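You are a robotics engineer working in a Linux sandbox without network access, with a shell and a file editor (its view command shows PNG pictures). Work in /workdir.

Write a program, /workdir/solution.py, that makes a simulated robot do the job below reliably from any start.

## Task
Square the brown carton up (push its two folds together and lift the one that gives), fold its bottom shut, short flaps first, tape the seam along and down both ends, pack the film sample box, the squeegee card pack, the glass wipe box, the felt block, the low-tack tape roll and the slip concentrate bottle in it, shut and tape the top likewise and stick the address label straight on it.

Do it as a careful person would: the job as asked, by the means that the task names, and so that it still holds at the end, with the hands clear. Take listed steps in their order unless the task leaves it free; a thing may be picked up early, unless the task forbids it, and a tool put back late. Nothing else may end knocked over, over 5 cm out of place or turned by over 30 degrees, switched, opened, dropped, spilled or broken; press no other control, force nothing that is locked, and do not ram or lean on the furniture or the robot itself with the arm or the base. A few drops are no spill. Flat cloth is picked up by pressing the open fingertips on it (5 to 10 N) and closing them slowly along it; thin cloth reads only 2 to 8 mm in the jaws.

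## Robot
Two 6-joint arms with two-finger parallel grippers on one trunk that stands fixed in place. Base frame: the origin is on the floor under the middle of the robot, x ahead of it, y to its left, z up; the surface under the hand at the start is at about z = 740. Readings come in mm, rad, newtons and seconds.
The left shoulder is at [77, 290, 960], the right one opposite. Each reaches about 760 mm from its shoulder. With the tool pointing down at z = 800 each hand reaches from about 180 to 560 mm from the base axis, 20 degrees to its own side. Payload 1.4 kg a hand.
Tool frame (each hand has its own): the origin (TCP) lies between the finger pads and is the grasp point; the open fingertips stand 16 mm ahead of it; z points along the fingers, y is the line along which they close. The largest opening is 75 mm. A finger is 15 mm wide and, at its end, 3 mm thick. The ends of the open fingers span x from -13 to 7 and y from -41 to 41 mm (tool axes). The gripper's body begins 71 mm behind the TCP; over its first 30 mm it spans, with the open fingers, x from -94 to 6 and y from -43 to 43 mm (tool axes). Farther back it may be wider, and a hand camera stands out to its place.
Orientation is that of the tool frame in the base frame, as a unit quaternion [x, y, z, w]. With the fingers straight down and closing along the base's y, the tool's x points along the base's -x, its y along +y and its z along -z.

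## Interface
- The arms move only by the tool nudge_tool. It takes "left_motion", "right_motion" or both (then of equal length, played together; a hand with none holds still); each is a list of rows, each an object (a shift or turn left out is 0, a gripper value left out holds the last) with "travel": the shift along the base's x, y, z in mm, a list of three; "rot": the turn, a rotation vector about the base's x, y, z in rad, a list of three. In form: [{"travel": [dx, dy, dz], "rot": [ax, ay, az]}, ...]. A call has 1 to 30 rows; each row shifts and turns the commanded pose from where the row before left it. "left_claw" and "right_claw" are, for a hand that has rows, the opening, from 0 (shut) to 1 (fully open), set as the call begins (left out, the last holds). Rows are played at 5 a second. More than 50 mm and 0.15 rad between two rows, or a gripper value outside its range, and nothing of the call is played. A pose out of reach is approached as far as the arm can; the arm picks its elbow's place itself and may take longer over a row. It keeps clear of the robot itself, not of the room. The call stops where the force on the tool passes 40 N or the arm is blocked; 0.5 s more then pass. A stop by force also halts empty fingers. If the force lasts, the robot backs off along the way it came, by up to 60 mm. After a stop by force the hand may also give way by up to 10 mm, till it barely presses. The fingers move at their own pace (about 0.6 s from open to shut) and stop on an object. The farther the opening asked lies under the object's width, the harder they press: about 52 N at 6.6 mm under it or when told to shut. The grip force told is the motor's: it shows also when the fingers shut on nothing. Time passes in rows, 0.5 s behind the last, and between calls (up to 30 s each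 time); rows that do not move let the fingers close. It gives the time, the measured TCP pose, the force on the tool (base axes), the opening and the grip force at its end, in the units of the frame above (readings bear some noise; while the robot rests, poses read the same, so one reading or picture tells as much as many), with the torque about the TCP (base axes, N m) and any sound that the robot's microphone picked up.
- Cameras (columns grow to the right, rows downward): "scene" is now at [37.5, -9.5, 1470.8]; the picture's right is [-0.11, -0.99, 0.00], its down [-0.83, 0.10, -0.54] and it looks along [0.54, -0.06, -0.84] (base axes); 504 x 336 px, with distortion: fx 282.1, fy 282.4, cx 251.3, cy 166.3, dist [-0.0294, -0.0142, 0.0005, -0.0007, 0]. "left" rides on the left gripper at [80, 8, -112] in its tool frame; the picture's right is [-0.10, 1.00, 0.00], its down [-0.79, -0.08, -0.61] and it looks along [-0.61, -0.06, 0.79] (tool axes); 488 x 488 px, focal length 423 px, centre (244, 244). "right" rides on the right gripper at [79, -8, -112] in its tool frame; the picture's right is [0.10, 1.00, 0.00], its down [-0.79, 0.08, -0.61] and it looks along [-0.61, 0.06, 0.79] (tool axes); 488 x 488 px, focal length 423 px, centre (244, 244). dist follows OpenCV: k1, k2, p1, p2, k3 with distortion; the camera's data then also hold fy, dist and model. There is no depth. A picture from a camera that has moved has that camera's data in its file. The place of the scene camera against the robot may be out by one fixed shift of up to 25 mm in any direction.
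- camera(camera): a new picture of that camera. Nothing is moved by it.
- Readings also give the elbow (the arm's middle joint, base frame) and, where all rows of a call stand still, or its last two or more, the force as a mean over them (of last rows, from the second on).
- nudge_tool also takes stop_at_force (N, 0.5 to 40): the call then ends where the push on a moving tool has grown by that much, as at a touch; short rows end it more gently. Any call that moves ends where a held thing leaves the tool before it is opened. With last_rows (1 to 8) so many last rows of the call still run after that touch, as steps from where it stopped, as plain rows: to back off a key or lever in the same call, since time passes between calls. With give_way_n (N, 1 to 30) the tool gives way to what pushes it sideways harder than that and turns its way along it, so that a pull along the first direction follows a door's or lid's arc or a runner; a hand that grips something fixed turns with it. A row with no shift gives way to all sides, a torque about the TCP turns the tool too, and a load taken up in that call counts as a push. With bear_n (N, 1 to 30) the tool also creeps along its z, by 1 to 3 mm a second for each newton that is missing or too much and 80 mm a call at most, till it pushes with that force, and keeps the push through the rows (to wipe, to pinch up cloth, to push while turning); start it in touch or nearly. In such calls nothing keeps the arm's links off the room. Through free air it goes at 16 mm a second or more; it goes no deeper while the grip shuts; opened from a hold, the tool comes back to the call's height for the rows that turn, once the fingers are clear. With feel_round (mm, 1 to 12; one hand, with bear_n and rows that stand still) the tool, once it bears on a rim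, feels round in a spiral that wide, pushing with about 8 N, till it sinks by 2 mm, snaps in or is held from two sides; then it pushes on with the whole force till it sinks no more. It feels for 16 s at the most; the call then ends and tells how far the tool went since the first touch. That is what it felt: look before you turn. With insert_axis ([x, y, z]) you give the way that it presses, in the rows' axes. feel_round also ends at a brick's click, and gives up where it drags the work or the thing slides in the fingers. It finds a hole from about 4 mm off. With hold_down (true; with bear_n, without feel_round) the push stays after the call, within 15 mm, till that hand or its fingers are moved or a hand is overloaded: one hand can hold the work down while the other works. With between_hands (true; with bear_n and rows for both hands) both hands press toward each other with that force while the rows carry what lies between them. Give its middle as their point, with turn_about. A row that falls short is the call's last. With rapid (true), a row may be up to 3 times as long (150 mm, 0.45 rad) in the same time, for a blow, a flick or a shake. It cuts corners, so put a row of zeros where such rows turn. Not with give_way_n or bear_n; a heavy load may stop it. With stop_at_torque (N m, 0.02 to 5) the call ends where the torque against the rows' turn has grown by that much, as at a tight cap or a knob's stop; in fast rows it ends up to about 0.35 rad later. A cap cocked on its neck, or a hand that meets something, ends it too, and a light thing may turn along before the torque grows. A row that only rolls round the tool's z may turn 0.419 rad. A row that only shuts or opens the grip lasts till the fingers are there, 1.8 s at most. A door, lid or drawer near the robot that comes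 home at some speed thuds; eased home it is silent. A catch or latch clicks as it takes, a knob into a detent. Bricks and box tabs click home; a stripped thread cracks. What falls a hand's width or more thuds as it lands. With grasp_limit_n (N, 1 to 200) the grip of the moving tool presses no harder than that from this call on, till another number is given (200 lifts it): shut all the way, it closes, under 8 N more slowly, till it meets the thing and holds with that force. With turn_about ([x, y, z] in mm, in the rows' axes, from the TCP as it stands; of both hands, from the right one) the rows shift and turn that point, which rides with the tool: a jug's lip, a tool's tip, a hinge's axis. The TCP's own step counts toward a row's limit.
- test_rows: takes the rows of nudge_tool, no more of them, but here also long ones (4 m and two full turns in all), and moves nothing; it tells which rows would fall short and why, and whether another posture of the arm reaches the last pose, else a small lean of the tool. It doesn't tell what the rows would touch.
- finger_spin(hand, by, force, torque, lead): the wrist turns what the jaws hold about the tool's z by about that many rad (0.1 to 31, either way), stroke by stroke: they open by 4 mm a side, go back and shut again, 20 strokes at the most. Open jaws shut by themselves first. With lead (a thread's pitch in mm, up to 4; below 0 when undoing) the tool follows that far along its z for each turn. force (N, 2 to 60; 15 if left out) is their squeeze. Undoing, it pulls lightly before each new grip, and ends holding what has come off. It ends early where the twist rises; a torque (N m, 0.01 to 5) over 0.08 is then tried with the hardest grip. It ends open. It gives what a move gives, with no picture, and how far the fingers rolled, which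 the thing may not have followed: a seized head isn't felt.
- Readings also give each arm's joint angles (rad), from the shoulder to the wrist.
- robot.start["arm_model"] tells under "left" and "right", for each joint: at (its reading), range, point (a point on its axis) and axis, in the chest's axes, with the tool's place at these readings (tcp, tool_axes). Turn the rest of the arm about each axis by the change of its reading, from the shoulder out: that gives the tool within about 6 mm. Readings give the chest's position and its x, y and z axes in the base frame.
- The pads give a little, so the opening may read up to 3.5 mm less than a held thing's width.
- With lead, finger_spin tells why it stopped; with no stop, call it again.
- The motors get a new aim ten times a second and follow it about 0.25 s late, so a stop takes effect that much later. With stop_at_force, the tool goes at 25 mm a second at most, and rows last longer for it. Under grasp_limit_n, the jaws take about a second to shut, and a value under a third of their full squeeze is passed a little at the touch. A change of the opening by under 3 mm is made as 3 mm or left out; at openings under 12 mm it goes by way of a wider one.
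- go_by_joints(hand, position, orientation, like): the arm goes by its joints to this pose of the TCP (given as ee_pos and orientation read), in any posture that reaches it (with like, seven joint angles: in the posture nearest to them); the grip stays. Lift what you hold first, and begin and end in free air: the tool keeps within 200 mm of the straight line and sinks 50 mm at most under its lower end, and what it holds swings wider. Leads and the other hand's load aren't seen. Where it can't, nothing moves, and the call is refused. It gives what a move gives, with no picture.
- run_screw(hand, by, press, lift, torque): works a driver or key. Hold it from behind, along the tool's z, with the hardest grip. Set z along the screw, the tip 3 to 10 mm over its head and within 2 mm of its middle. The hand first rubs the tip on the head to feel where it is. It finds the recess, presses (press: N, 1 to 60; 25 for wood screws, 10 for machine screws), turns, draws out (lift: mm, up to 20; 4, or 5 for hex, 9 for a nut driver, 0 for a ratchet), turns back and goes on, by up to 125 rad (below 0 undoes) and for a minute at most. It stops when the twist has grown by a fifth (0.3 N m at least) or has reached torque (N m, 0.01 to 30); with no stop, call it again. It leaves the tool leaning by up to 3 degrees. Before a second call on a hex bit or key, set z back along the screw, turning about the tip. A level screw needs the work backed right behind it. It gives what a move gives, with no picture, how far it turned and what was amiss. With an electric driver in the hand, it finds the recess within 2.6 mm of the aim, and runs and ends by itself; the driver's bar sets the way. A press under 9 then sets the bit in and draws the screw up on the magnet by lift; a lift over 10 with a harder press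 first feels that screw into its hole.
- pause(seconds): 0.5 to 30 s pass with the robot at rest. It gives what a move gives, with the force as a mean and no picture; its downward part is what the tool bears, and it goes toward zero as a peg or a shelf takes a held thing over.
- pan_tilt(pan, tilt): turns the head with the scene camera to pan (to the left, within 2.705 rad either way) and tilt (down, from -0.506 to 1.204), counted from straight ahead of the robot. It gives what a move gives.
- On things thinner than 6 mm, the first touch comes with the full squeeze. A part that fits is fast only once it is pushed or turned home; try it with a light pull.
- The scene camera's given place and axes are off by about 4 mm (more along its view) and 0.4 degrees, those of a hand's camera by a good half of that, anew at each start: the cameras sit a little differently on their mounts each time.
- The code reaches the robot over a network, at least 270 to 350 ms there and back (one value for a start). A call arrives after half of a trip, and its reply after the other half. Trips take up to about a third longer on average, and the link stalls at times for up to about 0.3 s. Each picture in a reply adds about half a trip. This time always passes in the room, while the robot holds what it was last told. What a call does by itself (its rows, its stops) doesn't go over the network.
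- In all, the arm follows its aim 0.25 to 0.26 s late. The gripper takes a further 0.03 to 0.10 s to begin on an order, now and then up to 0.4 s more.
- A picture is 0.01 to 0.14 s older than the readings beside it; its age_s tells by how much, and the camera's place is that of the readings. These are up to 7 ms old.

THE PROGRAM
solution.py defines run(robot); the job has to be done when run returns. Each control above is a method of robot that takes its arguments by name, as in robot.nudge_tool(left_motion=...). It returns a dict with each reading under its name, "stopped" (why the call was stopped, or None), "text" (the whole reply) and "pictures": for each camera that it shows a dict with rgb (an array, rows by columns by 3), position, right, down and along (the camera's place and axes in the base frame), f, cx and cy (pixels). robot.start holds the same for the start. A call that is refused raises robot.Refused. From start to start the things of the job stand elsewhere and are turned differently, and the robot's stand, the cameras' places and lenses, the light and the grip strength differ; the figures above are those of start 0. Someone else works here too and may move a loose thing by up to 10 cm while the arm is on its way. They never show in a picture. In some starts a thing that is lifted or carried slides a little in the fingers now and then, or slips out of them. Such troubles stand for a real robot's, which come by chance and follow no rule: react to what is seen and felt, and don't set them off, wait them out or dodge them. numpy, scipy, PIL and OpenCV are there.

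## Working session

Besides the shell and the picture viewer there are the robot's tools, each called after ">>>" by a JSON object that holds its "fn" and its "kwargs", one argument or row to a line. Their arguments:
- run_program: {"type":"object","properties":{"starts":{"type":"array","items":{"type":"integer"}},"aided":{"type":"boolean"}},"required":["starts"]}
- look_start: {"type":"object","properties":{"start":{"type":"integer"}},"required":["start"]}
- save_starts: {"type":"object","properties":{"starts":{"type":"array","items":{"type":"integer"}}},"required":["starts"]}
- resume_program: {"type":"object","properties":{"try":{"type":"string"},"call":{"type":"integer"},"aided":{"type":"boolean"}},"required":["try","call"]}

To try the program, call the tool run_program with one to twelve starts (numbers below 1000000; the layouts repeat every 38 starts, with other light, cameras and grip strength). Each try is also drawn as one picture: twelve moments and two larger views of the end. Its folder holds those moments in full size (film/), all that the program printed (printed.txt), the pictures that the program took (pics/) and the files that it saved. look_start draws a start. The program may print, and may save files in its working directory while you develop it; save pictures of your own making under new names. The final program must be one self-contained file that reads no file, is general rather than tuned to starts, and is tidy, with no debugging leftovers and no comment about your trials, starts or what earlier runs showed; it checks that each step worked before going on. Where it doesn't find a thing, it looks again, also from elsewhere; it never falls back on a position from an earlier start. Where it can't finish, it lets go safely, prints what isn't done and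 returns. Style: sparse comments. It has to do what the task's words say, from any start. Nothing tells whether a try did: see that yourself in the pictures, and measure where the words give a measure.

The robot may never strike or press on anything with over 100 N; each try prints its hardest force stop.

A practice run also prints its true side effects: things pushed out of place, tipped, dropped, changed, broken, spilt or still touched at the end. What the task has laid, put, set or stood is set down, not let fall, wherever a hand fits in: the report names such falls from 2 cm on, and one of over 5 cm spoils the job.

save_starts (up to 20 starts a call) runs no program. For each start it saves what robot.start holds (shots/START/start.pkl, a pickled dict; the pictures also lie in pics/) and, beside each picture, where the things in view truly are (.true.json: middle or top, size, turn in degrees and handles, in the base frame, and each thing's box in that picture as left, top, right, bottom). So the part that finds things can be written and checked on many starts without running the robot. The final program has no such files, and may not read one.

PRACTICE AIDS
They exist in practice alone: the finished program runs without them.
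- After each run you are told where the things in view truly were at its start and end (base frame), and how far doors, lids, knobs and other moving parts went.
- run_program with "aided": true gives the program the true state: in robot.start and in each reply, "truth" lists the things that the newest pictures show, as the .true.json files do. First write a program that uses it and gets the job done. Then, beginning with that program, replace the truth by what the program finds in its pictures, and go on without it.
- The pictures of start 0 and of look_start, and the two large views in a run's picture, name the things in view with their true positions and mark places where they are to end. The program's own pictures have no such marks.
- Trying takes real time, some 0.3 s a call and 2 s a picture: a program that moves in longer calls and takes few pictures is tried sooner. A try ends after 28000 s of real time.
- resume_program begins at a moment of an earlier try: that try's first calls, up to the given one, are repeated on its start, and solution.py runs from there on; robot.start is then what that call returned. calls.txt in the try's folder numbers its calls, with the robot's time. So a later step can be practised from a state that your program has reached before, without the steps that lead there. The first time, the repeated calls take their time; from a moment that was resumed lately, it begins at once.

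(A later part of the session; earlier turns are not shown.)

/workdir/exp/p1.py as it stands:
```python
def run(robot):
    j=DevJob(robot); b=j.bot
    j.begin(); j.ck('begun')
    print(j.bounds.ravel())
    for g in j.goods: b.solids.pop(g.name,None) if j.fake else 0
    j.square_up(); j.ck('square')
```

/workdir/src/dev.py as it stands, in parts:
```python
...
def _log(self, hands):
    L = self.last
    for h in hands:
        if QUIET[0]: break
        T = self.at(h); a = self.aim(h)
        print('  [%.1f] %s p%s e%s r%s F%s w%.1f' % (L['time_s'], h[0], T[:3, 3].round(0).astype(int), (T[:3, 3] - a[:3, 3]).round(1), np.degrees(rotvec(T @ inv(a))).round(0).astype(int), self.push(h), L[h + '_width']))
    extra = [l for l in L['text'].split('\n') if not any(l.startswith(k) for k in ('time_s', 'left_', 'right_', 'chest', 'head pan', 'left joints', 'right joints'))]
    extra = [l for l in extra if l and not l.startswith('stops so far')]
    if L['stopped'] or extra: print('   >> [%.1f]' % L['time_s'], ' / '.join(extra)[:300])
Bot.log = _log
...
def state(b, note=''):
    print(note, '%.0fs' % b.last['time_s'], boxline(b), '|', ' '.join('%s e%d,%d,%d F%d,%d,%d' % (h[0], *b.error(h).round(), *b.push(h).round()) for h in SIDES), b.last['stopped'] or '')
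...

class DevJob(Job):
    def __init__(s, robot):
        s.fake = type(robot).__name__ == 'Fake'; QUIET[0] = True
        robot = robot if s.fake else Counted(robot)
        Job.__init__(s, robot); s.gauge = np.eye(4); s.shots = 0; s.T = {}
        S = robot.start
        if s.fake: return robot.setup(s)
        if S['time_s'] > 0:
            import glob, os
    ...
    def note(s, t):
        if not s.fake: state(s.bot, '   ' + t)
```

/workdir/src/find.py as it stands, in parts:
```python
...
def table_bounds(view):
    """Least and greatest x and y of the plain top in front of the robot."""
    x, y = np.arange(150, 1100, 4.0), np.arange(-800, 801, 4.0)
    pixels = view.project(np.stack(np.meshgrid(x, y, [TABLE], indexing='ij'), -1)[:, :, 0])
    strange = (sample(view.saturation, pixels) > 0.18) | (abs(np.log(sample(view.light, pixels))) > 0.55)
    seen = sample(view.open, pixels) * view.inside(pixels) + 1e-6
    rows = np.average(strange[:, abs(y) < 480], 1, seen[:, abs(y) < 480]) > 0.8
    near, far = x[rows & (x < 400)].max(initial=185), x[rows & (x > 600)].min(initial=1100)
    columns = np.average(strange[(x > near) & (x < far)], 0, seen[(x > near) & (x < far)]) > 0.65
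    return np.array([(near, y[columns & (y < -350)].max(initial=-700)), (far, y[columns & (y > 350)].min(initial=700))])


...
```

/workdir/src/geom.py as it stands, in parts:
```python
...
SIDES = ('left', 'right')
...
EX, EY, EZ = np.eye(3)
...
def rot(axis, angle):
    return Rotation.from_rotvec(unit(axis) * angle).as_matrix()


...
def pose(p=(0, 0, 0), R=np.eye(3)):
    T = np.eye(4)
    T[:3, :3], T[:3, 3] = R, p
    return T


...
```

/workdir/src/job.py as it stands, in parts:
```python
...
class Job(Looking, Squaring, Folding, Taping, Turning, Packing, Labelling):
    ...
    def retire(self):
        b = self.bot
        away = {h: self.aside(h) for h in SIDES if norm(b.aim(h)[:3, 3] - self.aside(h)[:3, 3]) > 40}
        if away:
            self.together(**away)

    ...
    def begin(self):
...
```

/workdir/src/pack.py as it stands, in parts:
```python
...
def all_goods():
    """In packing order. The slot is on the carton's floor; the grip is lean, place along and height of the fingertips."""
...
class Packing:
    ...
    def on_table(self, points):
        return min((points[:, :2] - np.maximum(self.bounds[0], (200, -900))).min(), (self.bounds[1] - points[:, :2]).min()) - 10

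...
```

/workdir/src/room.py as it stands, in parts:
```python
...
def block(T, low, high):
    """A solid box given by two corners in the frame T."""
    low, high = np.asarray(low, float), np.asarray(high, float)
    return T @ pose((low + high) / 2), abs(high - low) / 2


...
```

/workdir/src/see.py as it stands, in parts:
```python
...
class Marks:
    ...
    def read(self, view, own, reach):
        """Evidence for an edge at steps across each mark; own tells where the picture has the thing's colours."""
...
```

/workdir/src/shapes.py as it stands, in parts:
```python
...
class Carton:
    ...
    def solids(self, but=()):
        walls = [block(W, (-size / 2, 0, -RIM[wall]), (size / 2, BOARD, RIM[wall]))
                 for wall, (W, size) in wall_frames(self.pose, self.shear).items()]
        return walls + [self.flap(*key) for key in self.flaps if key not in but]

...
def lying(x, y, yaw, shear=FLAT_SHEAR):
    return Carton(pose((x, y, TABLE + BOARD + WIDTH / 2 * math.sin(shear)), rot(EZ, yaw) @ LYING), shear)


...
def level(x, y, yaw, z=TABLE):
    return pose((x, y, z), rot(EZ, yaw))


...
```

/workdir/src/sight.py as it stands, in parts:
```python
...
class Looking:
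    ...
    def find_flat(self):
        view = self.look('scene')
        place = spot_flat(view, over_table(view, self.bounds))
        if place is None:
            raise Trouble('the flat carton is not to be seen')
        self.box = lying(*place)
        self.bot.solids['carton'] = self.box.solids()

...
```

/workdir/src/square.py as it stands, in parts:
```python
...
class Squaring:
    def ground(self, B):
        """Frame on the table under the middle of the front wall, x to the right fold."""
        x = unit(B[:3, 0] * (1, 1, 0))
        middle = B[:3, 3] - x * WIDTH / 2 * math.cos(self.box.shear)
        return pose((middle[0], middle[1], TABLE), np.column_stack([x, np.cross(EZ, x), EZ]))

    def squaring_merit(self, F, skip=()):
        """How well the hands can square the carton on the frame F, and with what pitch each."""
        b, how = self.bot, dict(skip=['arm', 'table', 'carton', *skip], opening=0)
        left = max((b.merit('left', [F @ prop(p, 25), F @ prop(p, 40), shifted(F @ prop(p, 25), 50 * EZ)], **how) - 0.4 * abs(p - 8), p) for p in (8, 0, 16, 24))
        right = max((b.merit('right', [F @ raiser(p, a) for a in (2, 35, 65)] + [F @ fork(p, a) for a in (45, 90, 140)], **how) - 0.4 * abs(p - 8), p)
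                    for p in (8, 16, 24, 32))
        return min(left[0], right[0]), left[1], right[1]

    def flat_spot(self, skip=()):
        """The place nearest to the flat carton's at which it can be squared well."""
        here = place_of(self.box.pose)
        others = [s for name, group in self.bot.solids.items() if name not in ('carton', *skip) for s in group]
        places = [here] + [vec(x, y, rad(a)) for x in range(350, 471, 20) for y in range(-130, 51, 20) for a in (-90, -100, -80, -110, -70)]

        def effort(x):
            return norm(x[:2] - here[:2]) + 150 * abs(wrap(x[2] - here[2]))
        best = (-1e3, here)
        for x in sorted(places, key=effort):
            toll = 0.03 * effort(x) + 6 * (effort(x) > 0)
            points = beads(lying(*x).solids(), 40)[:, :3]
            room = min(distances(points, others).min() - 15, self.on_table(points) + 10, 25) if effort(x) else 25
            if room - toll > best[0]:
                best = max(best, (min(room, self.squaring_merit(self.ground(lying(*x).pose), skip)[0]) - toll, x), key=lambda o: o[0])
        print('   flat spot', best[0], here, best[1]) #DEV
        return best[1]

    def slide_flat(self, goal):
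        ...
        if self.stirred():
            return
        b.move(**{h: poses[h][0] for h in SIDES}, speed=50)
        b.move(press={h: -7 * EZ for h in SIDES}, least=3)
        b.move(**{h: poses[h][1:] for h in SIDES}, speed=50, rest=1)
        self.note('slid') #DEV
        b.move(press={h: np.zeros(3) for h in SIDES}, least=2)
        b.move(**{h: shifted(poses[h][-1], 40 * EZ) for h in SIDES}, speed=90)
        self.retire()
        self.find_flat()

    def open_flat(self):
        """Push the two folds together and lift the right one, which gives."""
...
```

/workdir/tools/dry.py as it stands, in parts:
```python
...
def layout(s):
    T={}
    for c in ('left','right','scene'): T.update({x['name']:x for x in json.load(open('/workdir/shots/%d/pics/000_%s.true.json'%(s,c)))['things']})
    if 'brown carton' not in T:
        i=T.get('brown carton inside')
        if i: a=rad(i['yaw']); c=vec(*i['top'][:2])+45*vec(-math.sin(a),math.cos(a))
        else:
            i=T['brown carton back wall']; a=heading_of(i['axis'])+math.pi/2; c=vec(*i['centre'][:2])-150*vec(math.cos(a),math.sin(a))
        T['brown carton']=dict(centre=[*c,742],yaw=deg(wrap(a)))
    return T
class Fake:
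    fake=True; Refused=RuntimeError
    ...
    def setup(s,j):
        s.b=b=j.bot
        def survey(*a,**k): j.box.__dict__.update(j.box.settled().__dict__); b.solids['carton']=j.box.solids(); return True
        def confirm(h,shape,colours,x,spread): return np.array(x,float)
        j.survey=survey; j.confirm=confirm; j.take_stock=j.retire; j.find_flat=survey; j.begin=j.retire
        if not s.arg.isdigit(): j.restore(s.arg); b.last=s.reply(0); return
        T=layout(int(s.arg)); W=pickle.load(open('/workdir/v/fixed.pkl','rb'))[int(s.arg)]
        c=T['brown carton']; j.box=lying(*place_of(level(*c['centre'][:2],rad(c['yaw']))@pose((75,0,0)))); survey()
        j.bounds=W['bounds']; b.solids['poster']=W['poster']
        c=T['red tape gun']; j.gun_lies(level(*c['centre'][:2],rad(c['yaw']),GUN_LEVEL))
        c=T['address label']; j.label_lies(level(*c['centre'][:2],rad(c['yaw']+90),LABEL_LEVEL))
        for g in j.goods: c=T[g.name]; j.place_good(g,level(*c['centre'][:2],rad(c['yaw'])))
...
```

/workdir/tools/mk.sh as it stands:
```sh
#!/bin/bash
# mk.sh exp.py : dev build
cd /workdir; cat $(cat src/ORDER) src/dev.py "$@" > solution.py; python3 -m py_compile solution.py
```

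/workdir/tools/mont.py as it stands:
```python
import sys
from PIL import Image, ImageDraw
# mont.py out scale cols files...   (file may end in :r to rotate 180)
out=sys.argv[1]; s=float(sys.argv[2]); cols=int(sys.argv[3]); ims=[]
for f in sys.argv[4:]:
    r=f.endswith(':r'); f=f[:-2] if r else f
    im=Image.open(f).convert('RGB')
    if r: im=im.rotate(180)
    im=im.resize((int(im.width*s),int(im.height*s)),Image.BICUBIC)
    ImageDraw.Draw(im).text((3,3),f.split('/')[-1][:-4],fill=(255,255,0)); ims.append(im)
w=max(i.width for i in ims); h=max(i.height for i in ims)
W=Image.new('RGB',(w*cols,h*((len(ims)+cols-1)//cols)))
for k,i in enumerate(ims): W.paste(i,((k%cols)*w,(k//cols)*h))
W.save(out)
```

```bash
cd /workdir && sed -i 's/seen\[(x > near) & (x < far)\]) > 0.65/seen[(x > near) \& (x < far)]) > 0.88/' src/find.py && python3 - <<'E'
s=open('tools/dry.py').read()
s=s.replace("    return T\nclass","""    c=T['brown carton']['centre']
    T.setdefault('red tape gun',dict(centre=[c[0]+24,c[1]-431,769],yaw=0)); T.setdefault('address label',dict(centre=[c[0]+185,c[1]-320,815],yaw=-90))
    for g in all_goods(): T.setdefault(g.name,dict(centre=[c[0]+60,520,750],yaw=0))
    return T\nclass""")
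s=s.replace("j.bounds=W['bounds']; b.solids['poster']=W['poster']","""px=(W['poster'][0][0]@pose(-W['poster'][0][1]*(1,0,1)))[0,3] if W['poster'] else 690; py=c['centre'][1]+20
        j.bounds=np.array([(max(185,px-462),-700),(px+270,py+590)]); b.solids['poster']=[block(level(px,py,0)@pose(R=rot(EY,0.52)),(0,-217,0),(124,217,334))]""")
open('tools/dry.py','w').write(s)
E
cat > exp/p0.py <<'E'
def run(robot):
    j=DevJob(robot); b=j.bot
    j.begin()
    for g in j.goods: b.solids.pop(g.name,None)
    g=j.flat_spot(); print(j.squaring_merit(j.ground(lying(*g).pose)))
E
tools/mk.sh exp/p0.py; python3 tools/dry.py $(seq 0 37) | grep -v dry: | sed 's/flat spot//; s/np.float64//g' | sed -E 's/([0-9]\.[0-9])[0-9]+/\1/g' | paste - - - | cut -c1-130
```

```text
== 0	    25.0 [ 445.  -190.    -1.6] [ 445.  -190.    -1.6]	(25.0, 8, 8)
== 1	    23.2 [495.  -40.   -1.6] [495.  -40.   -1.6]	(23.2, 8, 8)
== 2	    25.0 [445.  -90.   -1.6] [445.  -90.   -1.6]	(25.0, 8, 8)
== 3	    25.0 [485.9 -78.3  -1.7] [485.9 -78.3  -1.7]	(25.0, 8, 8)
== 4	    18.6 [ 459.6 -169.4   -2. ] [ 459.6 -169.4   -2. ]	(18.6, 24, 8)
== 5	    25.0 [ 345.  -140.    -1.6] [ 345.  -140.    -1.6]	(25.0, 8, 8)
== 6	    17.9 [356.6 -94.9  -1.9] [390.  -90.   -1.9]	(25.0, 8, 8)
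== 7	    25.0 [ 345.  -190.    -1.6] [ 345.  -190.    -1.6]	(25.0, 8, 8)
== 8	    16.7 [ 393.2 -183.3   -1.3] [ 390.  -130.    -1.4]	(25.0, 8, 8)
== 9	    25.0 [392.9 -57.9  -1.5] [392.9 -57.9  -1.5]	(25.0, 8, 8)
== 10	    16.2 [453.7 -71.1  -1.3] [410.  -50.   -1.6]	(25.0, 8, 8)
== 11	    25.0 [ 418.8 -117.6   -1.5] [ 418.8 -117.6   -1.5]	(25.0, 8, 8)
== 12	    17.6 [ 344.9 -101.1   -1.3] [350.  -90.   -1.6]	(25.0, 8, 8)
== 13	    16.0 [436.9 -66.2  -1. ] [410.  -10.   -1.2]	(25.0, 8, 8)
== 14	    17.4 [ 358.5 -156.5   -2. ] [ 390.  -130.    -1.9]	(25.0, 8, 8)
== 15	    25.0 [445.  -40.   -1.6] [445.  -40.   -1.6]	(25.0, 8, 8)
== 16	    -6.8 [ 485.7 -197.1   -1.4] [ 485.7 -197.1   -1.4]	(-6.8, 8, 32)
== 17	    12.8 [510.1  58.5  -1.2] [470.   50.   -1.6]	(21.8, 8, 16)
== 18	    25.0 [402.5 -56.5  -2. ] [402.5 -56.5  -2. ]	(25.0, 8, 8)
== 19	    21.8 [436.   13.1  -1.4] [436.   13.1  -1.4]	(21.8, 8, 16)
== 20	    25.0 [ 395.  -140.    -1.6] [ 395.  -140.    -1.6]	(25.0, 8, 8)
== 21	    13.2 [ 426.  -170.6   -2.9] [ 430.  -130.    -1.9]	(25.0, 8, 8)
== 22	    21.8 [ 495.  -190.    -1.6] [ 495.  -190.    -1.6]	(21.8, 8, 16)
== 23	    25.0 [395.   10.   -1.6] [395.   10.   -1.6]	(25.0, 8, 8)
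== 24	    18.6 [394.9 -44.1  -1.3] [394.9 -44.1  -1.3]	(18.6, 8, 24)
== 25	    16.1 [484.6 -20.4  -1.8] [484.6 -20.4  -1.8]	(16.1, 8, 24)
== 26	    16.6 [442.4   7.4  -1.1] [410.   50.   -1.2]	(25.0, 8, 8)
== 27	    21.8 [ 449.9 -123.5   -2. ] [ 449.9 -123.5   -2. ]	(21.8, 16, 8)
== 28	    20.8 [328.1 -27.9  -1.6] [328.1 -27.9  -1.6]	(20.8, 8, 8)
== 29	    25.0 [ 393.6 -176.3   -1.7] [ 393.6 -176.3   -1.7]	(25.0, 8, 8)
== 30	    25.0 [ 502.2 -198.6   -1.7] [ 502.2 -198.6   -1.7]	(25.0, 8, 8)
== 31	    25.0 [372.6 -88.3  -1.7] [372.6 -88.3  -1.7]	(25.0, 8, 8)
== 32	    16.7 [368.3 -80.   -2. ] [430.  -70.   -1.9]	(25.0, 8, 8)
== 33	    11.8 [483.4  43.9  -0.1] [410.   50.   -1.2]	(25.0, 8, 8)
== 34	    25.0 [ 445.5 -132.7   -1.7] [ 445.5 -132.7   -1.7]	(25.0, 8, 8)
== 35	    25.0 [409.4 -78.   -1.6] [409.4 -78.   -1.6]	(25.0, 8, 8)
== 36	    25.0 [445.   10.   -1.6] [445.   10.   -1.6]	(25.0, 8, 8)
== 37	    17.1 [ 400.6 -152.6   -2.1] [ 430.  -130.    -1.9]	(25.0, 8, 8)
```

```bash
cd /workdir && python3 - <<'E'
s=open('src/square.py').read()
s=s.replace("self.on_table(points) + 10","self.on_table(points) + 50").replace("range(350, 471, 20) for y in range(-130, 51, 20)","range(350, 511, 20) for y in range(-190, 51, 20)")
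s=s.replace("        self.retire()\n        self.find_flat()","        self.box = lying(*(here + change))\n        self.retire()\n        self.find_flat()")
open('src/square.py','w').write(s)
s=open('exp/p1.py').read()
s=s.replace("    for g in j.goods: b.solids.pop(g.name,None) if j.fake else 0\n","")
open('exp/p1.py','w').write(s)
E
tools/mk.sh exp/p1.py; python3 tools/dry.py 15 33 16 21 | cut -c1-150
```

```text
== 15
[ 242.4 -700.   974.4  645. ]
   flat spot 25.0 [445.  -40.   -1.6] [445.  -40.   -1.6]
dry: 28 calls, 61 s sim, 2.6 s cpu
== 33
[ 228. -700.  960.  663.]
   flat spot 9.74897865211822 [483.4  43.9  -0.1] [410.  -10.   -1.6]
   choose slide the carton [14.0]
   flat spot 15.321879231520706 [439.2  11.4  -1. ] [410.  -10.   -1.6]
   choose slide the carton [14.0]
   flat spot 25.0 [410.  -10.   -1.6] [410.  -10.   -1.6]
dry: 42 calls, 98 s sim, 8.8 s cpu
== 16
[ 364.7 -700.  1096.7  487. ]
   flat spot -11.392356370880117 [ 485.7 -197.1   -1.4] [ 430.  -130.    -1.6]
   choose slide the carton [14.0]
   flat spot 1.5177120302041853 [ 430.  -130.    -1.6] [ 430.  -130.    -1.6]
dry: 35 calls, 81 s sim, 6.3 s cpu
== 21
[ 217.4 -700.   949.4  455. ]
   flat spot 3.9107825115968584 [ 426.  -170.6   -2.9] [ 370.  -190.    -1.4]
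   choose slide the carton [14.0]
   flat spot 8.847834688277588 [ 394.2 -181.6   -2.1] [ 370.  -190.    -1.4]
   choose slide the carton [14.0]
   flat spot 18.6 [ 370.  -190.    -1.4] [ 370.  -190.    -1.4]
  !! margin right -0.05 [-0.54, 0.91, 1.32, 1.59, 0.67, -1.27]
  !! margin right -0.05 [-0.54, 0.91, 1.32, 1.59, 0.67, -1.27]
dry: 42 calls, 104 s sim, 7.5 s cpu
```

>>> {"fn": "run_program", "kwargs": {
  "starts": [15,33],
  "aided": true
}}

```text
start 15: the program crashed; ended at 446 s after 273 calls; force stops 0; side effects: none; picture: runs/056_start15/film.png
truly, at the start (base frame, mm): brown carton middle [445.0, 35.0, 742.0], turned -90.0 degrees; film sample box middle [599.0, 401.0, 758.0], turned -113.0 degrees; brown carton inside top [400.0, 35.0, 818.0], turned -90.0 degrees; squeegee card pack middle [481.0, 327.0, 749.0], turned 11.0 degrees; glass wipe box middle [629.0, 127.0, 754.0], turned 49.0 degrees; felt block middle [365.0, 252.0, 752.0], turned 155.0 degrees; low-tack tape roll middle [314.0, 398.0, 749.0], turned 112.0 degrees; slip concentrate bottle middle [697.0, 279.0, 775.0], turned -142.0 degrees; brown carton left bottom flap middle [360.0, 70.0, 748.0], turned to 0.0 degrees (shut 90.0, open 0.0); brown carton back bottom flap middle [356.0, -115.0, 751.0], turned to 0.0 degrees (shut 90.0, open 0.0); brown carton front bottom flap middle [356.0, 35.0, 742.0], turned to 0.0 degrees (shut 90.0, open 0.0); brown carton left wall middle [445.0, 70.0, 748.0], turned to 2.0 degrees (shut 90.0, open 0.0); brown carton back wall middle [445.0, -115.0, 751.0], turned to 178.0 degrees (shut 90.0, open 0.0); brown carton left top flap middle [530.0, 70.0, 748.0], turned to 0.0 degrees (shut 90.0, open 0.0); brown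 carton front top flap middle [534.0, 35.0, 742.0], turned to 0.0 degrees (shut 90.0, open 0.0); brown carton back top flap middle [534.0, -115.0, 751.0], turned to 0.0 degrees (shut 90.0, open 0.0)
truly, at the end (base frame, mm): film sample box middle [599.0, 401.0, 758.0], turned -113.0 degrees; brown carton inside top [401.0, 36.0, 819.0], turned -90.0 degrees; squeegee card pack middle [481.0, 327.0, 749.0], turned 11.0 degrees; glass wipe box middle [629.0, 127.0, 754.0], turned 49.0 degrees; felt block middle [365.0, 252.0, 752.0], turned 155.0 degrees; low-tack tape roll middle [314.0, 398.0, 749.0], turned 112.0 degrees; slip concentrate bottle middle [697.0, 279.0, 775.0], turned -142.0 degrees; address label middle [630.0, -285.0, 815.0], turned -90.0 degrees; red tape gun middle [421.0, -435.0, 827.0], turned 39.0 degrees; label feeder middle [656.0, -285.0, 777.0], turned -90.0 degrees; brown carton left wall middle [446.0, 71.0, 748.0], turned to 2.0 degrees (shut 90.0, open 0.0); brown carton left top flap middle [531.0, 70.0, 748.0], turned to 0.0 degrees (shut 90.0, open 0.0); brown carton left bottom flap middle [361.0, 71.0, 748.0], turned to 0.0 degrees (shut 90.0, open 0.0); brown carton front top flap middle [534.0, 35.0, 742.0], turned to -0.0 degrees (shut 90.0, open 0.0); brown carton front bottom flap middle [357.0, 36.0, 742.0], turned to -0.0 degrees (shut 90.0, open 0.0); brown carton back top flap middle [534.0, -115.0, 751.0], turned to 0.1 degrees (shut 90.0, open 0.0)
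truly, parts that move: brown carton left bottom flap turns from 90 (shut) to 0 (open) degrees: 0 at the start, 0 to 0 on the way, 0 at the end; brown carton back bottom flap turns from 90 (shut) to 0 (open) degrees: 0 at the start, 0 to 0.1 on the way, 0.1 at the end; brown carton front bottom flap turns from 90 (shut) to 0 (open) degrees: 0 at the start, 0 to 0 on the way, -0 at the end; brown carton left wall turns from 90 (shut) to 0 (open) degrees: 2 at the start, 2 to 2 on the way, 2 at the end; brown carton back wall turns from 90 (shut) to 0 (open) degrees: 178 at the start, 178 to 178 on the way, 178 at the end; brown carton left top flap turns from 90 (shut) to 0 (open) degrees: 0 at the start, 0 to 0 on the way, 0 at the end; brown carton front top flap turns from 90 (shut) to 0 (open) degrees: 0 at the start, 0 to 0 on the way, -0 at the end; brown carton back top flap turns from 90 (shut) to 0 (open) degrees: 0 at the start, 0 to 0.1 on the way, 0.1 at the end
6 F-1,-37,24 
   lift 400s box 445,-39,746 yaw-90 z1.00,-0.01,-0.00 sh2  | l e-19,9,35 F1,47,25 r e-3,20,55 F-1,-37,24 
   arc 402s box 445,-39,746 yaw-90 z1.00,-0.01,-0.00 sh2  | l e-4,49,6 F3,35,16 r e30,-46,14 F4,-27,17 
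   arc 403s box 444,-40,747 yaw-91 z1.00,-0.01,-0.00 sh2  | l e0,55,1 F3,32,14 r e52,-82,7 F8,-26,15 
   arc 405s box 444,-40,747 yaw-91 z1.00,-0.01,-0.00 sh2  | l e0,54,1 F3,30,13 r e58,-100,-4 F12,-28,12 
   arc 407s box 445,-39,746 yaw-90 z1.00,-0.01,-0.00 sh2  | l e0,54,1 F3,30,13 r e59,-104,-10 F14,-27,12 
survey v47 411s 0.94 0.99 at 437,-39,746 y-90 sh2 | err [ 0  1 -1] r[0 0 0] sh0
   flat spot 25.0 [437.5 -39.6  -1.6] [437.5 -39.6  -1.6]
survey v48 414s 0.94 0.99 at 437,-39,745 y-90 sh1 | err [ 0  0 -1] r[0 0 0] sh-0
   pressed 426s box 445,-39,746 yaw-90 z1.00,-0.01,-0.00 sh2  | l e-19,10,34 F1,47,25 r e-9,18,56 F0,-37,23 
   lift 427s box 445,-39,746 yaw-90 z1.00,-0.01,-0.00 sh2  | l e-20,10,34 F1,47,25 r e-8,19,62 F-1,-38,25 
   lift 428s box 445,-39,746 yaw-90 z1.00,-0.01,-0.00 sh2  | l e-20,10,34 F1,47,25 r e-8,19,60 F-1,-38,25 
   lift 430s box 445,-39,746 yaw-90 z1.00,-0.01,-0.00 sh2  | l e-20,10,34 F1,47,25 r e-7,20,59 F-1,-38,25 
   lift 431s box 445,-39,746 yaw-90 z1.00,-0.01,-0.00 sh2  | l e-20,9,34 F1,47,24 r e-6,19,58 F-1,-38,25 
   lift 433s box 445,-39,746 yaw-90 z1.00,-0.01,-0.00 sh2  | l e-20,9,34 F1,47,24 r e-4,20,55 F-1,-37,24 
   lift 435s box 445,-39,746 yaw-90 z1.00,-0.01,-0.00 sh2  | l e-21,10,34 F1,47,25 r e-3,19,55 F-1,-37,24 
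   arc 436s box 445,-39,746 yaw-90 z1.00,-0.01,-0.00 sh2  | l e-3,50,5 F3,35,15 r e30,-46,15 F3,-27,18 
   arc 438s box 444,-40,747 yaw-91 z1.00,-0.01,-0.00 sh2  | l e-1,55,1 F3,32,14 r e52,-83,8 F8,-27,15 
   arc 440s box 444,-40,747 yaw-91 z1.00,-0.01,-0.00 sh2  | l e-1,55,1 F3,30,14 r e58,-101,-4 F13,-28,13 
   arc 442s box 445,-39,746 yaw-90 z1.00,-0.01,-0.00 sh2  | l e-1,54,1 F3,30,14 r e60,-104,-11 F14,-27,12 
survey v49 445s 0.94 0.99 at 437,-39,746 y-90 sh2 | err [ 0  0 -1] r[0 0 0] sh0
Traceback (most recent call last):
  File "solution.py", line 2426, in run
    j.square_up(); j.ck('square')
    ~~~~~~~~~~~^^
  File "solution.py", line 2218, in square_up
    raise Trouble('the carton does not stay square')
<run_path>.Trouble: the carton does not stay square

start 33: the program ran to its end; ended at 258 s after 119 calls; force stops 0; side effects: none; picture: runs/056_start33/film.png
truly, at the start (base frame, mm): brown carton middle [409.0, 53.0, 742.0], turned -7.0 degrees; film sample box middle [601.0, 225.0, 758.0], turned 12.0 degrees; brown carton inside top [403.0, 9.0, 818.0], turned -7.0 degrees; squeegee card pack middle [500.0, 352.0, 749.0], turned -73.0 degrees; glass wipe box middle [348.0, 262.0, 754.0], turned -102.0 degrees; felt block middle [325.0, 382.0, 752.0], turned 98.0 degrees; low-tack tape roll middle [623.0, 368.0, 749.0], turned -46.0 degrees; slip concentrate bottle middle [418.0, 342.0, 775.0], turned 56.0 degrees; brown carton left bottom flap middle [364.0, -27.0, 748.0], turned to 0.0 degrees (shut 90.0, open 0.0); brown carton left wall middle [374.0, 57.0, 748.0], turned to 2.0 degrees (shut 90.0, open 0.0); brown carton front bottom flap middle [398.0, -35.0, 742.0], turned to 0.0 degrees (shut 90.0, open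 0.0); brown carton left top flap middle [384.0, 141.0, 748.0], turned to 0.0 degrees (shut 90.0, open 0.0); brown carton front top flap middle [420.0, 141.0, 742.0], turned to 0.0 degrees (shut 90.0, open 0.0); brown carton back bottom flap middle [547.0, -53.0, 751.0], turned to 0.0 degrees (shut 90.0, open 0.0); brown carton back top flap middle [568.0, 123.0, 751.0], turned to 0.0 degrees (shut 90.0, open 0.0); brown carton back wall middle [558.0, 35.0, 751.0], turned to 178.0 degrees (shut 90.0, open 0.0)
truly, at the end (base frame, mm): brown carton middle [380.0, 77.0, 742.0], turned -97.0 degrees; film sample box middle [601.0, 225.0, 758.0], turned 12.0 degrees; brown carton inside top [336.0, 83.0, 818.0], turned -97.0 degrees; squeegee card pack middle [500.0, 352.0, 749.0], turned -73.0 degrees; glass wipe box middle [351.0, 270.0, 754.0], turned -93.0 degrees; felt block middle [325.0, 382.0, 752.0], turned 98.0 degrees; low-tack tape roll middle [623.0, 368.0, 749.0], turned -46.0 degrees; slip concentrate bottle middle [416.0, 339.0, 775.0], turned 66.0 degrees; brown carton back wall middle [361.0, -69.0, 775.0], turned to 168.9 degrees (shut 90.0, open 0.0); brown carton back bottom flap middle [273.0, -57.0, 774.0], turned to 0.4 degrees (shut 90.0, open 0.0); brown carton back top flap middle [450.0, -80.0, 774.0], turned to 0.5 degrees (shut 90.0, open 0.0); brown carton right bottom flap middle [272.0, -94.0, 756.0], turned to 0.1 degrees (shut 90.0, open 0.0); brown carton left wall middle [385.0, 114.0, 760.0], turned to 11.1 degrees (shut 90.0, open 0.0); brown carton left bottom flap middle [301.0, 125.0, 760.0], turned to 0.2 degrees (shut 90.0, open 0.0); brown carton left top flap middle [469.0, 103.0, 760.0], turned to 0.2 degrees (shut 90.0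, open 0.0); brown carton front bottom flap middle [292.0, 89.0, 742.0], turned to 0.3 degrees (shut 90.0, open 0.0)
truly, parts that move: brown carton left bottom flap turns from 90 (shut) to 0 (open) degrees: 0 at the start, 0 to 0.5 on the way, 0.2 at the end; brown carton left wall turns from 90 (shut) to 0 (open) degrees: 2 at the start, 2 to 62.9 on the way, 11.1 at the end; brown carton front bottom flap turns from 90 (shut) to 0 (open) degrees: 0 at the start, -0.1 to 0.3 on the way, 0.3 at the end; brown carton left top flap turns from 90 (shut) to 0 (open) degrees: 0 at the start, 0 to 0.4 on the way, 0.2 at the end; brown carton front top flap turns from 90 (shut) to 0 (open) degrees: 0 at the start, 0 to 0.1 on the way, 0.1 at the end; brown carton back bottom flap turns from 90 (shut) to 0 (open) degrees: 0 at the start, 0 to 0.6 on the way, 0.4 at the end; brown carton back top flap turns from 90 (shut) to 0 (open) degrees: 0 at the start, 0 to 0.5 on the way, 0.5 at the end; brown carton back wall turns from 90 (shut) to 0 (open) degrees: 178 at the start, 117.1 to 178 on the way, 168.9 at the end
0.00 sh2  | l e-19,7,1 F-3,1,11 r e22,1,4 F4,0,4 
   flat spot 11.305207439452635 [449.9  26.2  -0.6] [370.   10.   -1.7]
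   choose slide the carton [14.0]
survey v32 148s 0.95 0.99 at 448,27,747 y-32 sh-2 | err [-2  1  1] r[0 0 1] sh-5
   slid 157s box 396,5,746 yaw-76 z0.97,0.24,0.00 sh2  | l e-5,-1,-1 F-1,0,7 r e17,5,5 F3,1,5 
   flat spot 16.578032985727383 [398.8   5.6  -1.4] [370.   10.   -1.7]
   choose slide the carton [14.0]
survey v34 171s 0.90 1.00 at 399,5,744 y-80 sh1 | err [ 0  1 -2] r[0 0 0] sh-1
   slid 179s box 378,5,746 yaw-96 z0.99,-0.10,-0.00 sh2  | l e1,-2,-1 F1,-1,4 r e17,5,5 F3,1,5 
   flat spot 25.0 [379.    7.9  -1.7] [379.    7.9  -1.7]
survey v36 191s 0.94 1.00 at 379,7,745 y-97 sh1 | err [ 0  0 -1] r[0 0 0] sh-0
   pressed 203s box 377,8,747 yaw-96 z0.99,-0.11,-0.00 sh2  | l e0,3,0 F3,25,-2 r e3,-3,2 F-3,-27,-2 
   lift 204s box 378,8,747 yaw-96 z0.99,-0.11,0.00 sh2  | l e0,4,0 F3,25,-1 r e4,-3,0 F-3,-27,-4 
   lift 205s box 379,8,749 yaw-96 z0.99,-0.11,0.01 sh4  | l e0,4,0 F3,25,-1 r e5,-3,0 F-3,-27,-4 
   lift 207s box 379,9,752 yaw-96 z0.99,-0.11,0.00 sh6  | l e0,4,0 F3,25,-1 r e5,-3,2 F-2,-27,-3 
   lift 208s box 379,9,754 yaw-96 z0.99,-0.10,0.00 sh7  | l e0,4,0 F3,25,-1 r e6,-3,0 F-2,-26,-4 
   lift 210s box 380,10,760 yaw-95 z1.00,-0.08,-0.00 sh12  | l e0,4,0 F3,25,-1 r e9,-2,5 F-2,-27,-1 
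   lift 212s box 381,11,764 yaw-94 z1.00,-0.07,-0.00 sh16  | l e0,4,0 F3,25,-1 r e13,-1,7 F-2,-27,0 
   arc 213s box 380,15,775 yaw-94 z1.00,-0.08,-0.00 sh25  | l e0,4,1 F1,12,1 r e12,2,5 F0,-12,3 
   arc 215s box 376,20,784 yaw-96 z1.00,-0.10,-0.00 sh33  | l e0,4,1 F1,8,2 r e4,1,1 F0,-8,1 
   arc 217s box 377,31,799 yaw-96 z0.99,-0.10,0.00 sh47  | l e0,4,1 F1,6,2 r e2,-2,0 F0,-6,1 
   arc 219s box 378,48,811 yaw-96 z0.99,-0.10,-0.00 sh63  | l e0,4,1 F1,6,2 r e0,-1,4 F-1,-5,4 
survey v37 223s 0.94 0.99 at 373,16,769 y-97 sh20 | err [0 0 0] r[0 0 0] sh-0
survey v38 227s 0.93 0.99 at 373,15,766 y-97 sh18 | err [ 0  0 -1] r[0 1 0] sh-0
   fork 238s box 370,4,758 yaw-98 z0.99,-0.13,0.00 sh11  | l e-1,-9,8 F0,1,2 r e0,5,-1 F0,0,0 
   fork 242s box 370,3,758 yaw-97 z0.99,-0.13,0.00 sh11  | l e-1,-9,8 F0,0,1 r e-15,-15,-38 F1,0,0 
   alone 246s box 370,4,758 yaw-97 z0.99,-0.13,0.01 sh11  | l e1,-1,0 F0,0,0 r e-18,-22,-43 F0,1,-1 
   most 251s box 370,3,758 yaw-98 z0.99,-0.13,0.00 sh11  | l e1,-1,1 F0,0,0 r e-11,-19,-28 F0,0,0 
survey v39 257s 0.21 0.83 at 301,26,811 y-76 sh65 | err [-72  20  53] r[ 0  0 21] sh54
CK square 257s call +119 cpu 32
```

```bash
cd /workdir && head -24 runs/056_start15/printed.txt | cut -c1-170; ls runs/056_start15/film | head -14 | tr '\n' ' '; rm -f v/a.png; python3 tools/mont.py v/a.png 0.6 3 $(ls runs/056_start15/film/*.png | sed -n '4p;5p;6p')
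```

```text
   poster [717.14, 26.44, -0.01, 0.51, 422.85, 305.01]
cal [1, 3, 1, 3, 4, 3, 2, 1, 2, 2, 3, 1, 2, 1, 2, 2, 1, 1, 2, 2, 4] [10.7  3.5 -1.2] 1
gauge [-7.5  0. ] 0.16319895059859993
   poster [726.91, 30.45, -0.0, 0.51, 422.27, 304.74]
   stock v29 glass 1.68 [622 126] err [ 0. -1.] 1
   stock v29 low-t 1.64 [306 398] err [-1. -0.] 0
   stock v29 squee 1.63 [472 329] err [-1.  2.] 1
   stock v29 film  1.81 [591 401] err [-1.  0.] -0
   stock v29 felt  1.60 [358 253] err [1. 1.] -1
   stock v29 slip  1.54 [696 283] err [7. 4.] 0
CK begun 93s call +53 cpu 16
[ 262. -700.  978.  604.]
   flat spot 25.0 [437.3 -40.1  -1.6] [437.3 -40.1  -1.6]
survey v30 103s 0.93 1.00 at 438,-40,745 y-89 sh1 | err [ 1  0 -2] r[0 0 0] sh-1
   pressed 114s box 447,-38,746 yaw-90 z1.00,0.00,-0.00 sh2  | l e2,3,-2 F0,25,-2 r e2,-2,0 F1,-27,-1 
   lift 116s box 445,-39,747 yaw-90 z1.00,-0.01,-0.00 sh2  | l e2,11,-2 F0,27,-2 r e-2,-12,-1 F0,-29,0 
   lift 117s box 445,-39,749 yaw-90 z1.00,-0.00,-0.00 sh2  | l e2,11,-2 F0,27,-2 r e-2,-12,-2 F0,-29,0 
   lift 118s box 445,-39,751 yaw-90 z1.00,-0.00,0.00 sh2  | l e2,11,-2 F0,27,-2 r e-1,-12,-1 F0,-29,0 
   lift 120s box 445,-39,754 yaw-90 z1.00,-0.01,-0.00 sh2  | l e2,11,-2 F0,27,-2 r e-2,-12,0 F0,-29,0 
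   lift 121s box 444,-39,756 yaw-91 z1.00,-0.01,-0.00 sh2  | l e2,11,-2 F0,27,-2 r e-4,-13,-3 F0,-29,-1 
   lift 123s box 444,-38,760 yaw-90 z1.00,-0.01,-0.00 sh2  | l e2,11,-2 F0,27,-2 r e-3,-13,-2 F0,-29,-1 
   arc 125s box 445,-39,746 yaw-90 z1.00,-0.01,-0.00 sh2  | l e5,12,-3 F-1,13,0 r e13,-64,-25 F4,-26,-4 
   arc 126s box 445,-39,746 yaw-90 z1.00,-0.01,-0.00 sh2  | l e6,11,-3 F-2,10,1 r e17,-84,-32 F7,-28,-5 
   arc 128s box 445,-39,746 yaw-90 z1.00,-0.01,-0.00 sh2  | l e6,11,-3 F-2,7,1 r e16,-94,-44 F9,-29,-7 
00_0s.png 01_34s.png 02_64s.png 03_96s.png 04_134s.png 05_173s.png 06_242s.png 07_291s.png 08_329s.png 09_376s.png 10_411s.png 11_446s.png 
```

View /workdir/v/a.png

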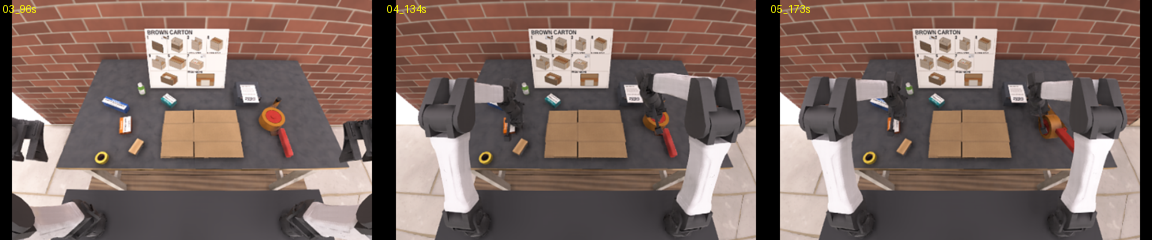

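```bash
cd /workdir && sed -n '25,36p' runs/056_start15/printed.txt | cut -c1-220; grep -c '>>' runs/056_start15/printed.txt;  grep '>>' runs/056_start15/printed.txt | head -5 | cut -c1-330; sed -n '66,72p' runs/056_start15/calls.txt | cut -c1-200
```

```text
   arc 130s box 445,-39,746 yaw-90 z1.00,-0.01,-0.00 sh2  | l e6,11,-3 F-2,7,2 r e16,-93,-48 F9,-28,-6 
survey v31 134s 0.94 0.99 at 437,-39,746 y-90 sh1 | err [ 0  1 -1] r[0 0 0] sh-0
   flat spot 25.0 [437.4 -39.5  -1.6] [437.4 -39.5  -1.6]
survey v32 138s 0.94 0.99 at 437,-39,745 y-90 sh1 | err [ 0  0 -1] r[0 0 0] sh-0
   pressed 150s box 445,-39,746 yaw-90 z1.00,-0.01,-0.00 sh2  | l e-5,6,39 F0,46,22 r e-24,17,34 F1,-38,25 
   lift 151s box 445,-39,746 yaw-90 z1.00,-0.01,-0.00 sh2  | l e-5,6,39 F0,46,22 r e-21,18,41 F1,-38,28 
   lift 152s box 445,-39,746 yaw-90 z1.00,-0.01,-0.00 sh2  | l e-5,6,39 F0,46,22 r e-22,18,40 F1,-38,27 
   lift 153s box 445,-39,746 yaw-90 z1.00,-0.01,-0.00 sh2  | l e-6,6,39 F0,46,23 r e-19,19,41 F1,-38,28 
   lift 155s box 445,-39,746 yaw-90 z1.00,-0.01,-0.00 sh2  | l e-6,6,39 F0,46,23 r e-19,19,41 F0,-38,27 
   lift 156s box 445,-39,746 yaw-90 z1.00,-0.01,-0.00 sh2  | l e-6,6,39 F0,46,22 r e-16,20,39 F0,-38,26 
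   lift 158s box 445,-39,746 yaw-90 z1.00,-0.01,-0.00 sh2  | l e-6,6,39 F0,46,22 r e-13,20,39 F0,-37,26 
   arc 160s box 445,-39,746 yaw-90 z1.00,-0.01,-0.00 sh2  | l e12,45,9 F2,34,13 r e23,-45,4 F4,-27,19 
0
66 119.7 s nudge_tool
67 121.3 s nudge_tool
68 123.0 s nudge_tool
69 124.7 s nudge_tool
70 126.5 s nudge_tool
71 128.3 s nudge_tool
72 130.3 s nudge_tool
```

```bash
cd /workdir && python3 - <<'E'
s=open('src/dev.py').read()
s=s.replace("        if not s.fake: state(s.bot, '   ' + t)","        if not s.fake: state(s.bot, '   ' + t + ''.join(' %s%s' % (h[0], np.round(s.bot.last[h + '_contact_force']).astype(int)) for h in SIDES) * VERBOSE[0])")
s=s.replace("class DevJob(Job):","""VERBOSE = [0]
import builtins
LOG = []
def print(*a, **k):
    if __name__ == '__main__' or 'Fake' in globals(): return builtins.print(*a, **k)
    if not LOG: LOG.append(open('log.txt', 'w'))
    builtins.print(*a, **k, file=LOG[0], flush=True)
class DevJob(Job):""")
s=s.replace("    if L['stopped'] or extra: print(","    if VERBOSE[0] > 1: print('RAW', L['text'][:60].replace('\\n', '/'), '...', L['text'][-200:].replace('\\n', '/'))\n    if L['stopped'] or extra: print(")
open('src/dev.py','w').write(s)
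E
cat > exp/p2.py <<'E'
def run(robot):
    j=DevJob(robot); b=j.bot; VERBOSE[0]=2
    j.open_flat()
E
tools/mk.sh exp/p2.py; python3 tools/dry.py runs/056_start15/ck_*begun.pkl | grep -v RAW
```

```text
== runs/056_start15/ck_92.9_-0.810_211.0_begun.pkl
dry: 18 calls, 31 s sim, 0.6 s cpu
```

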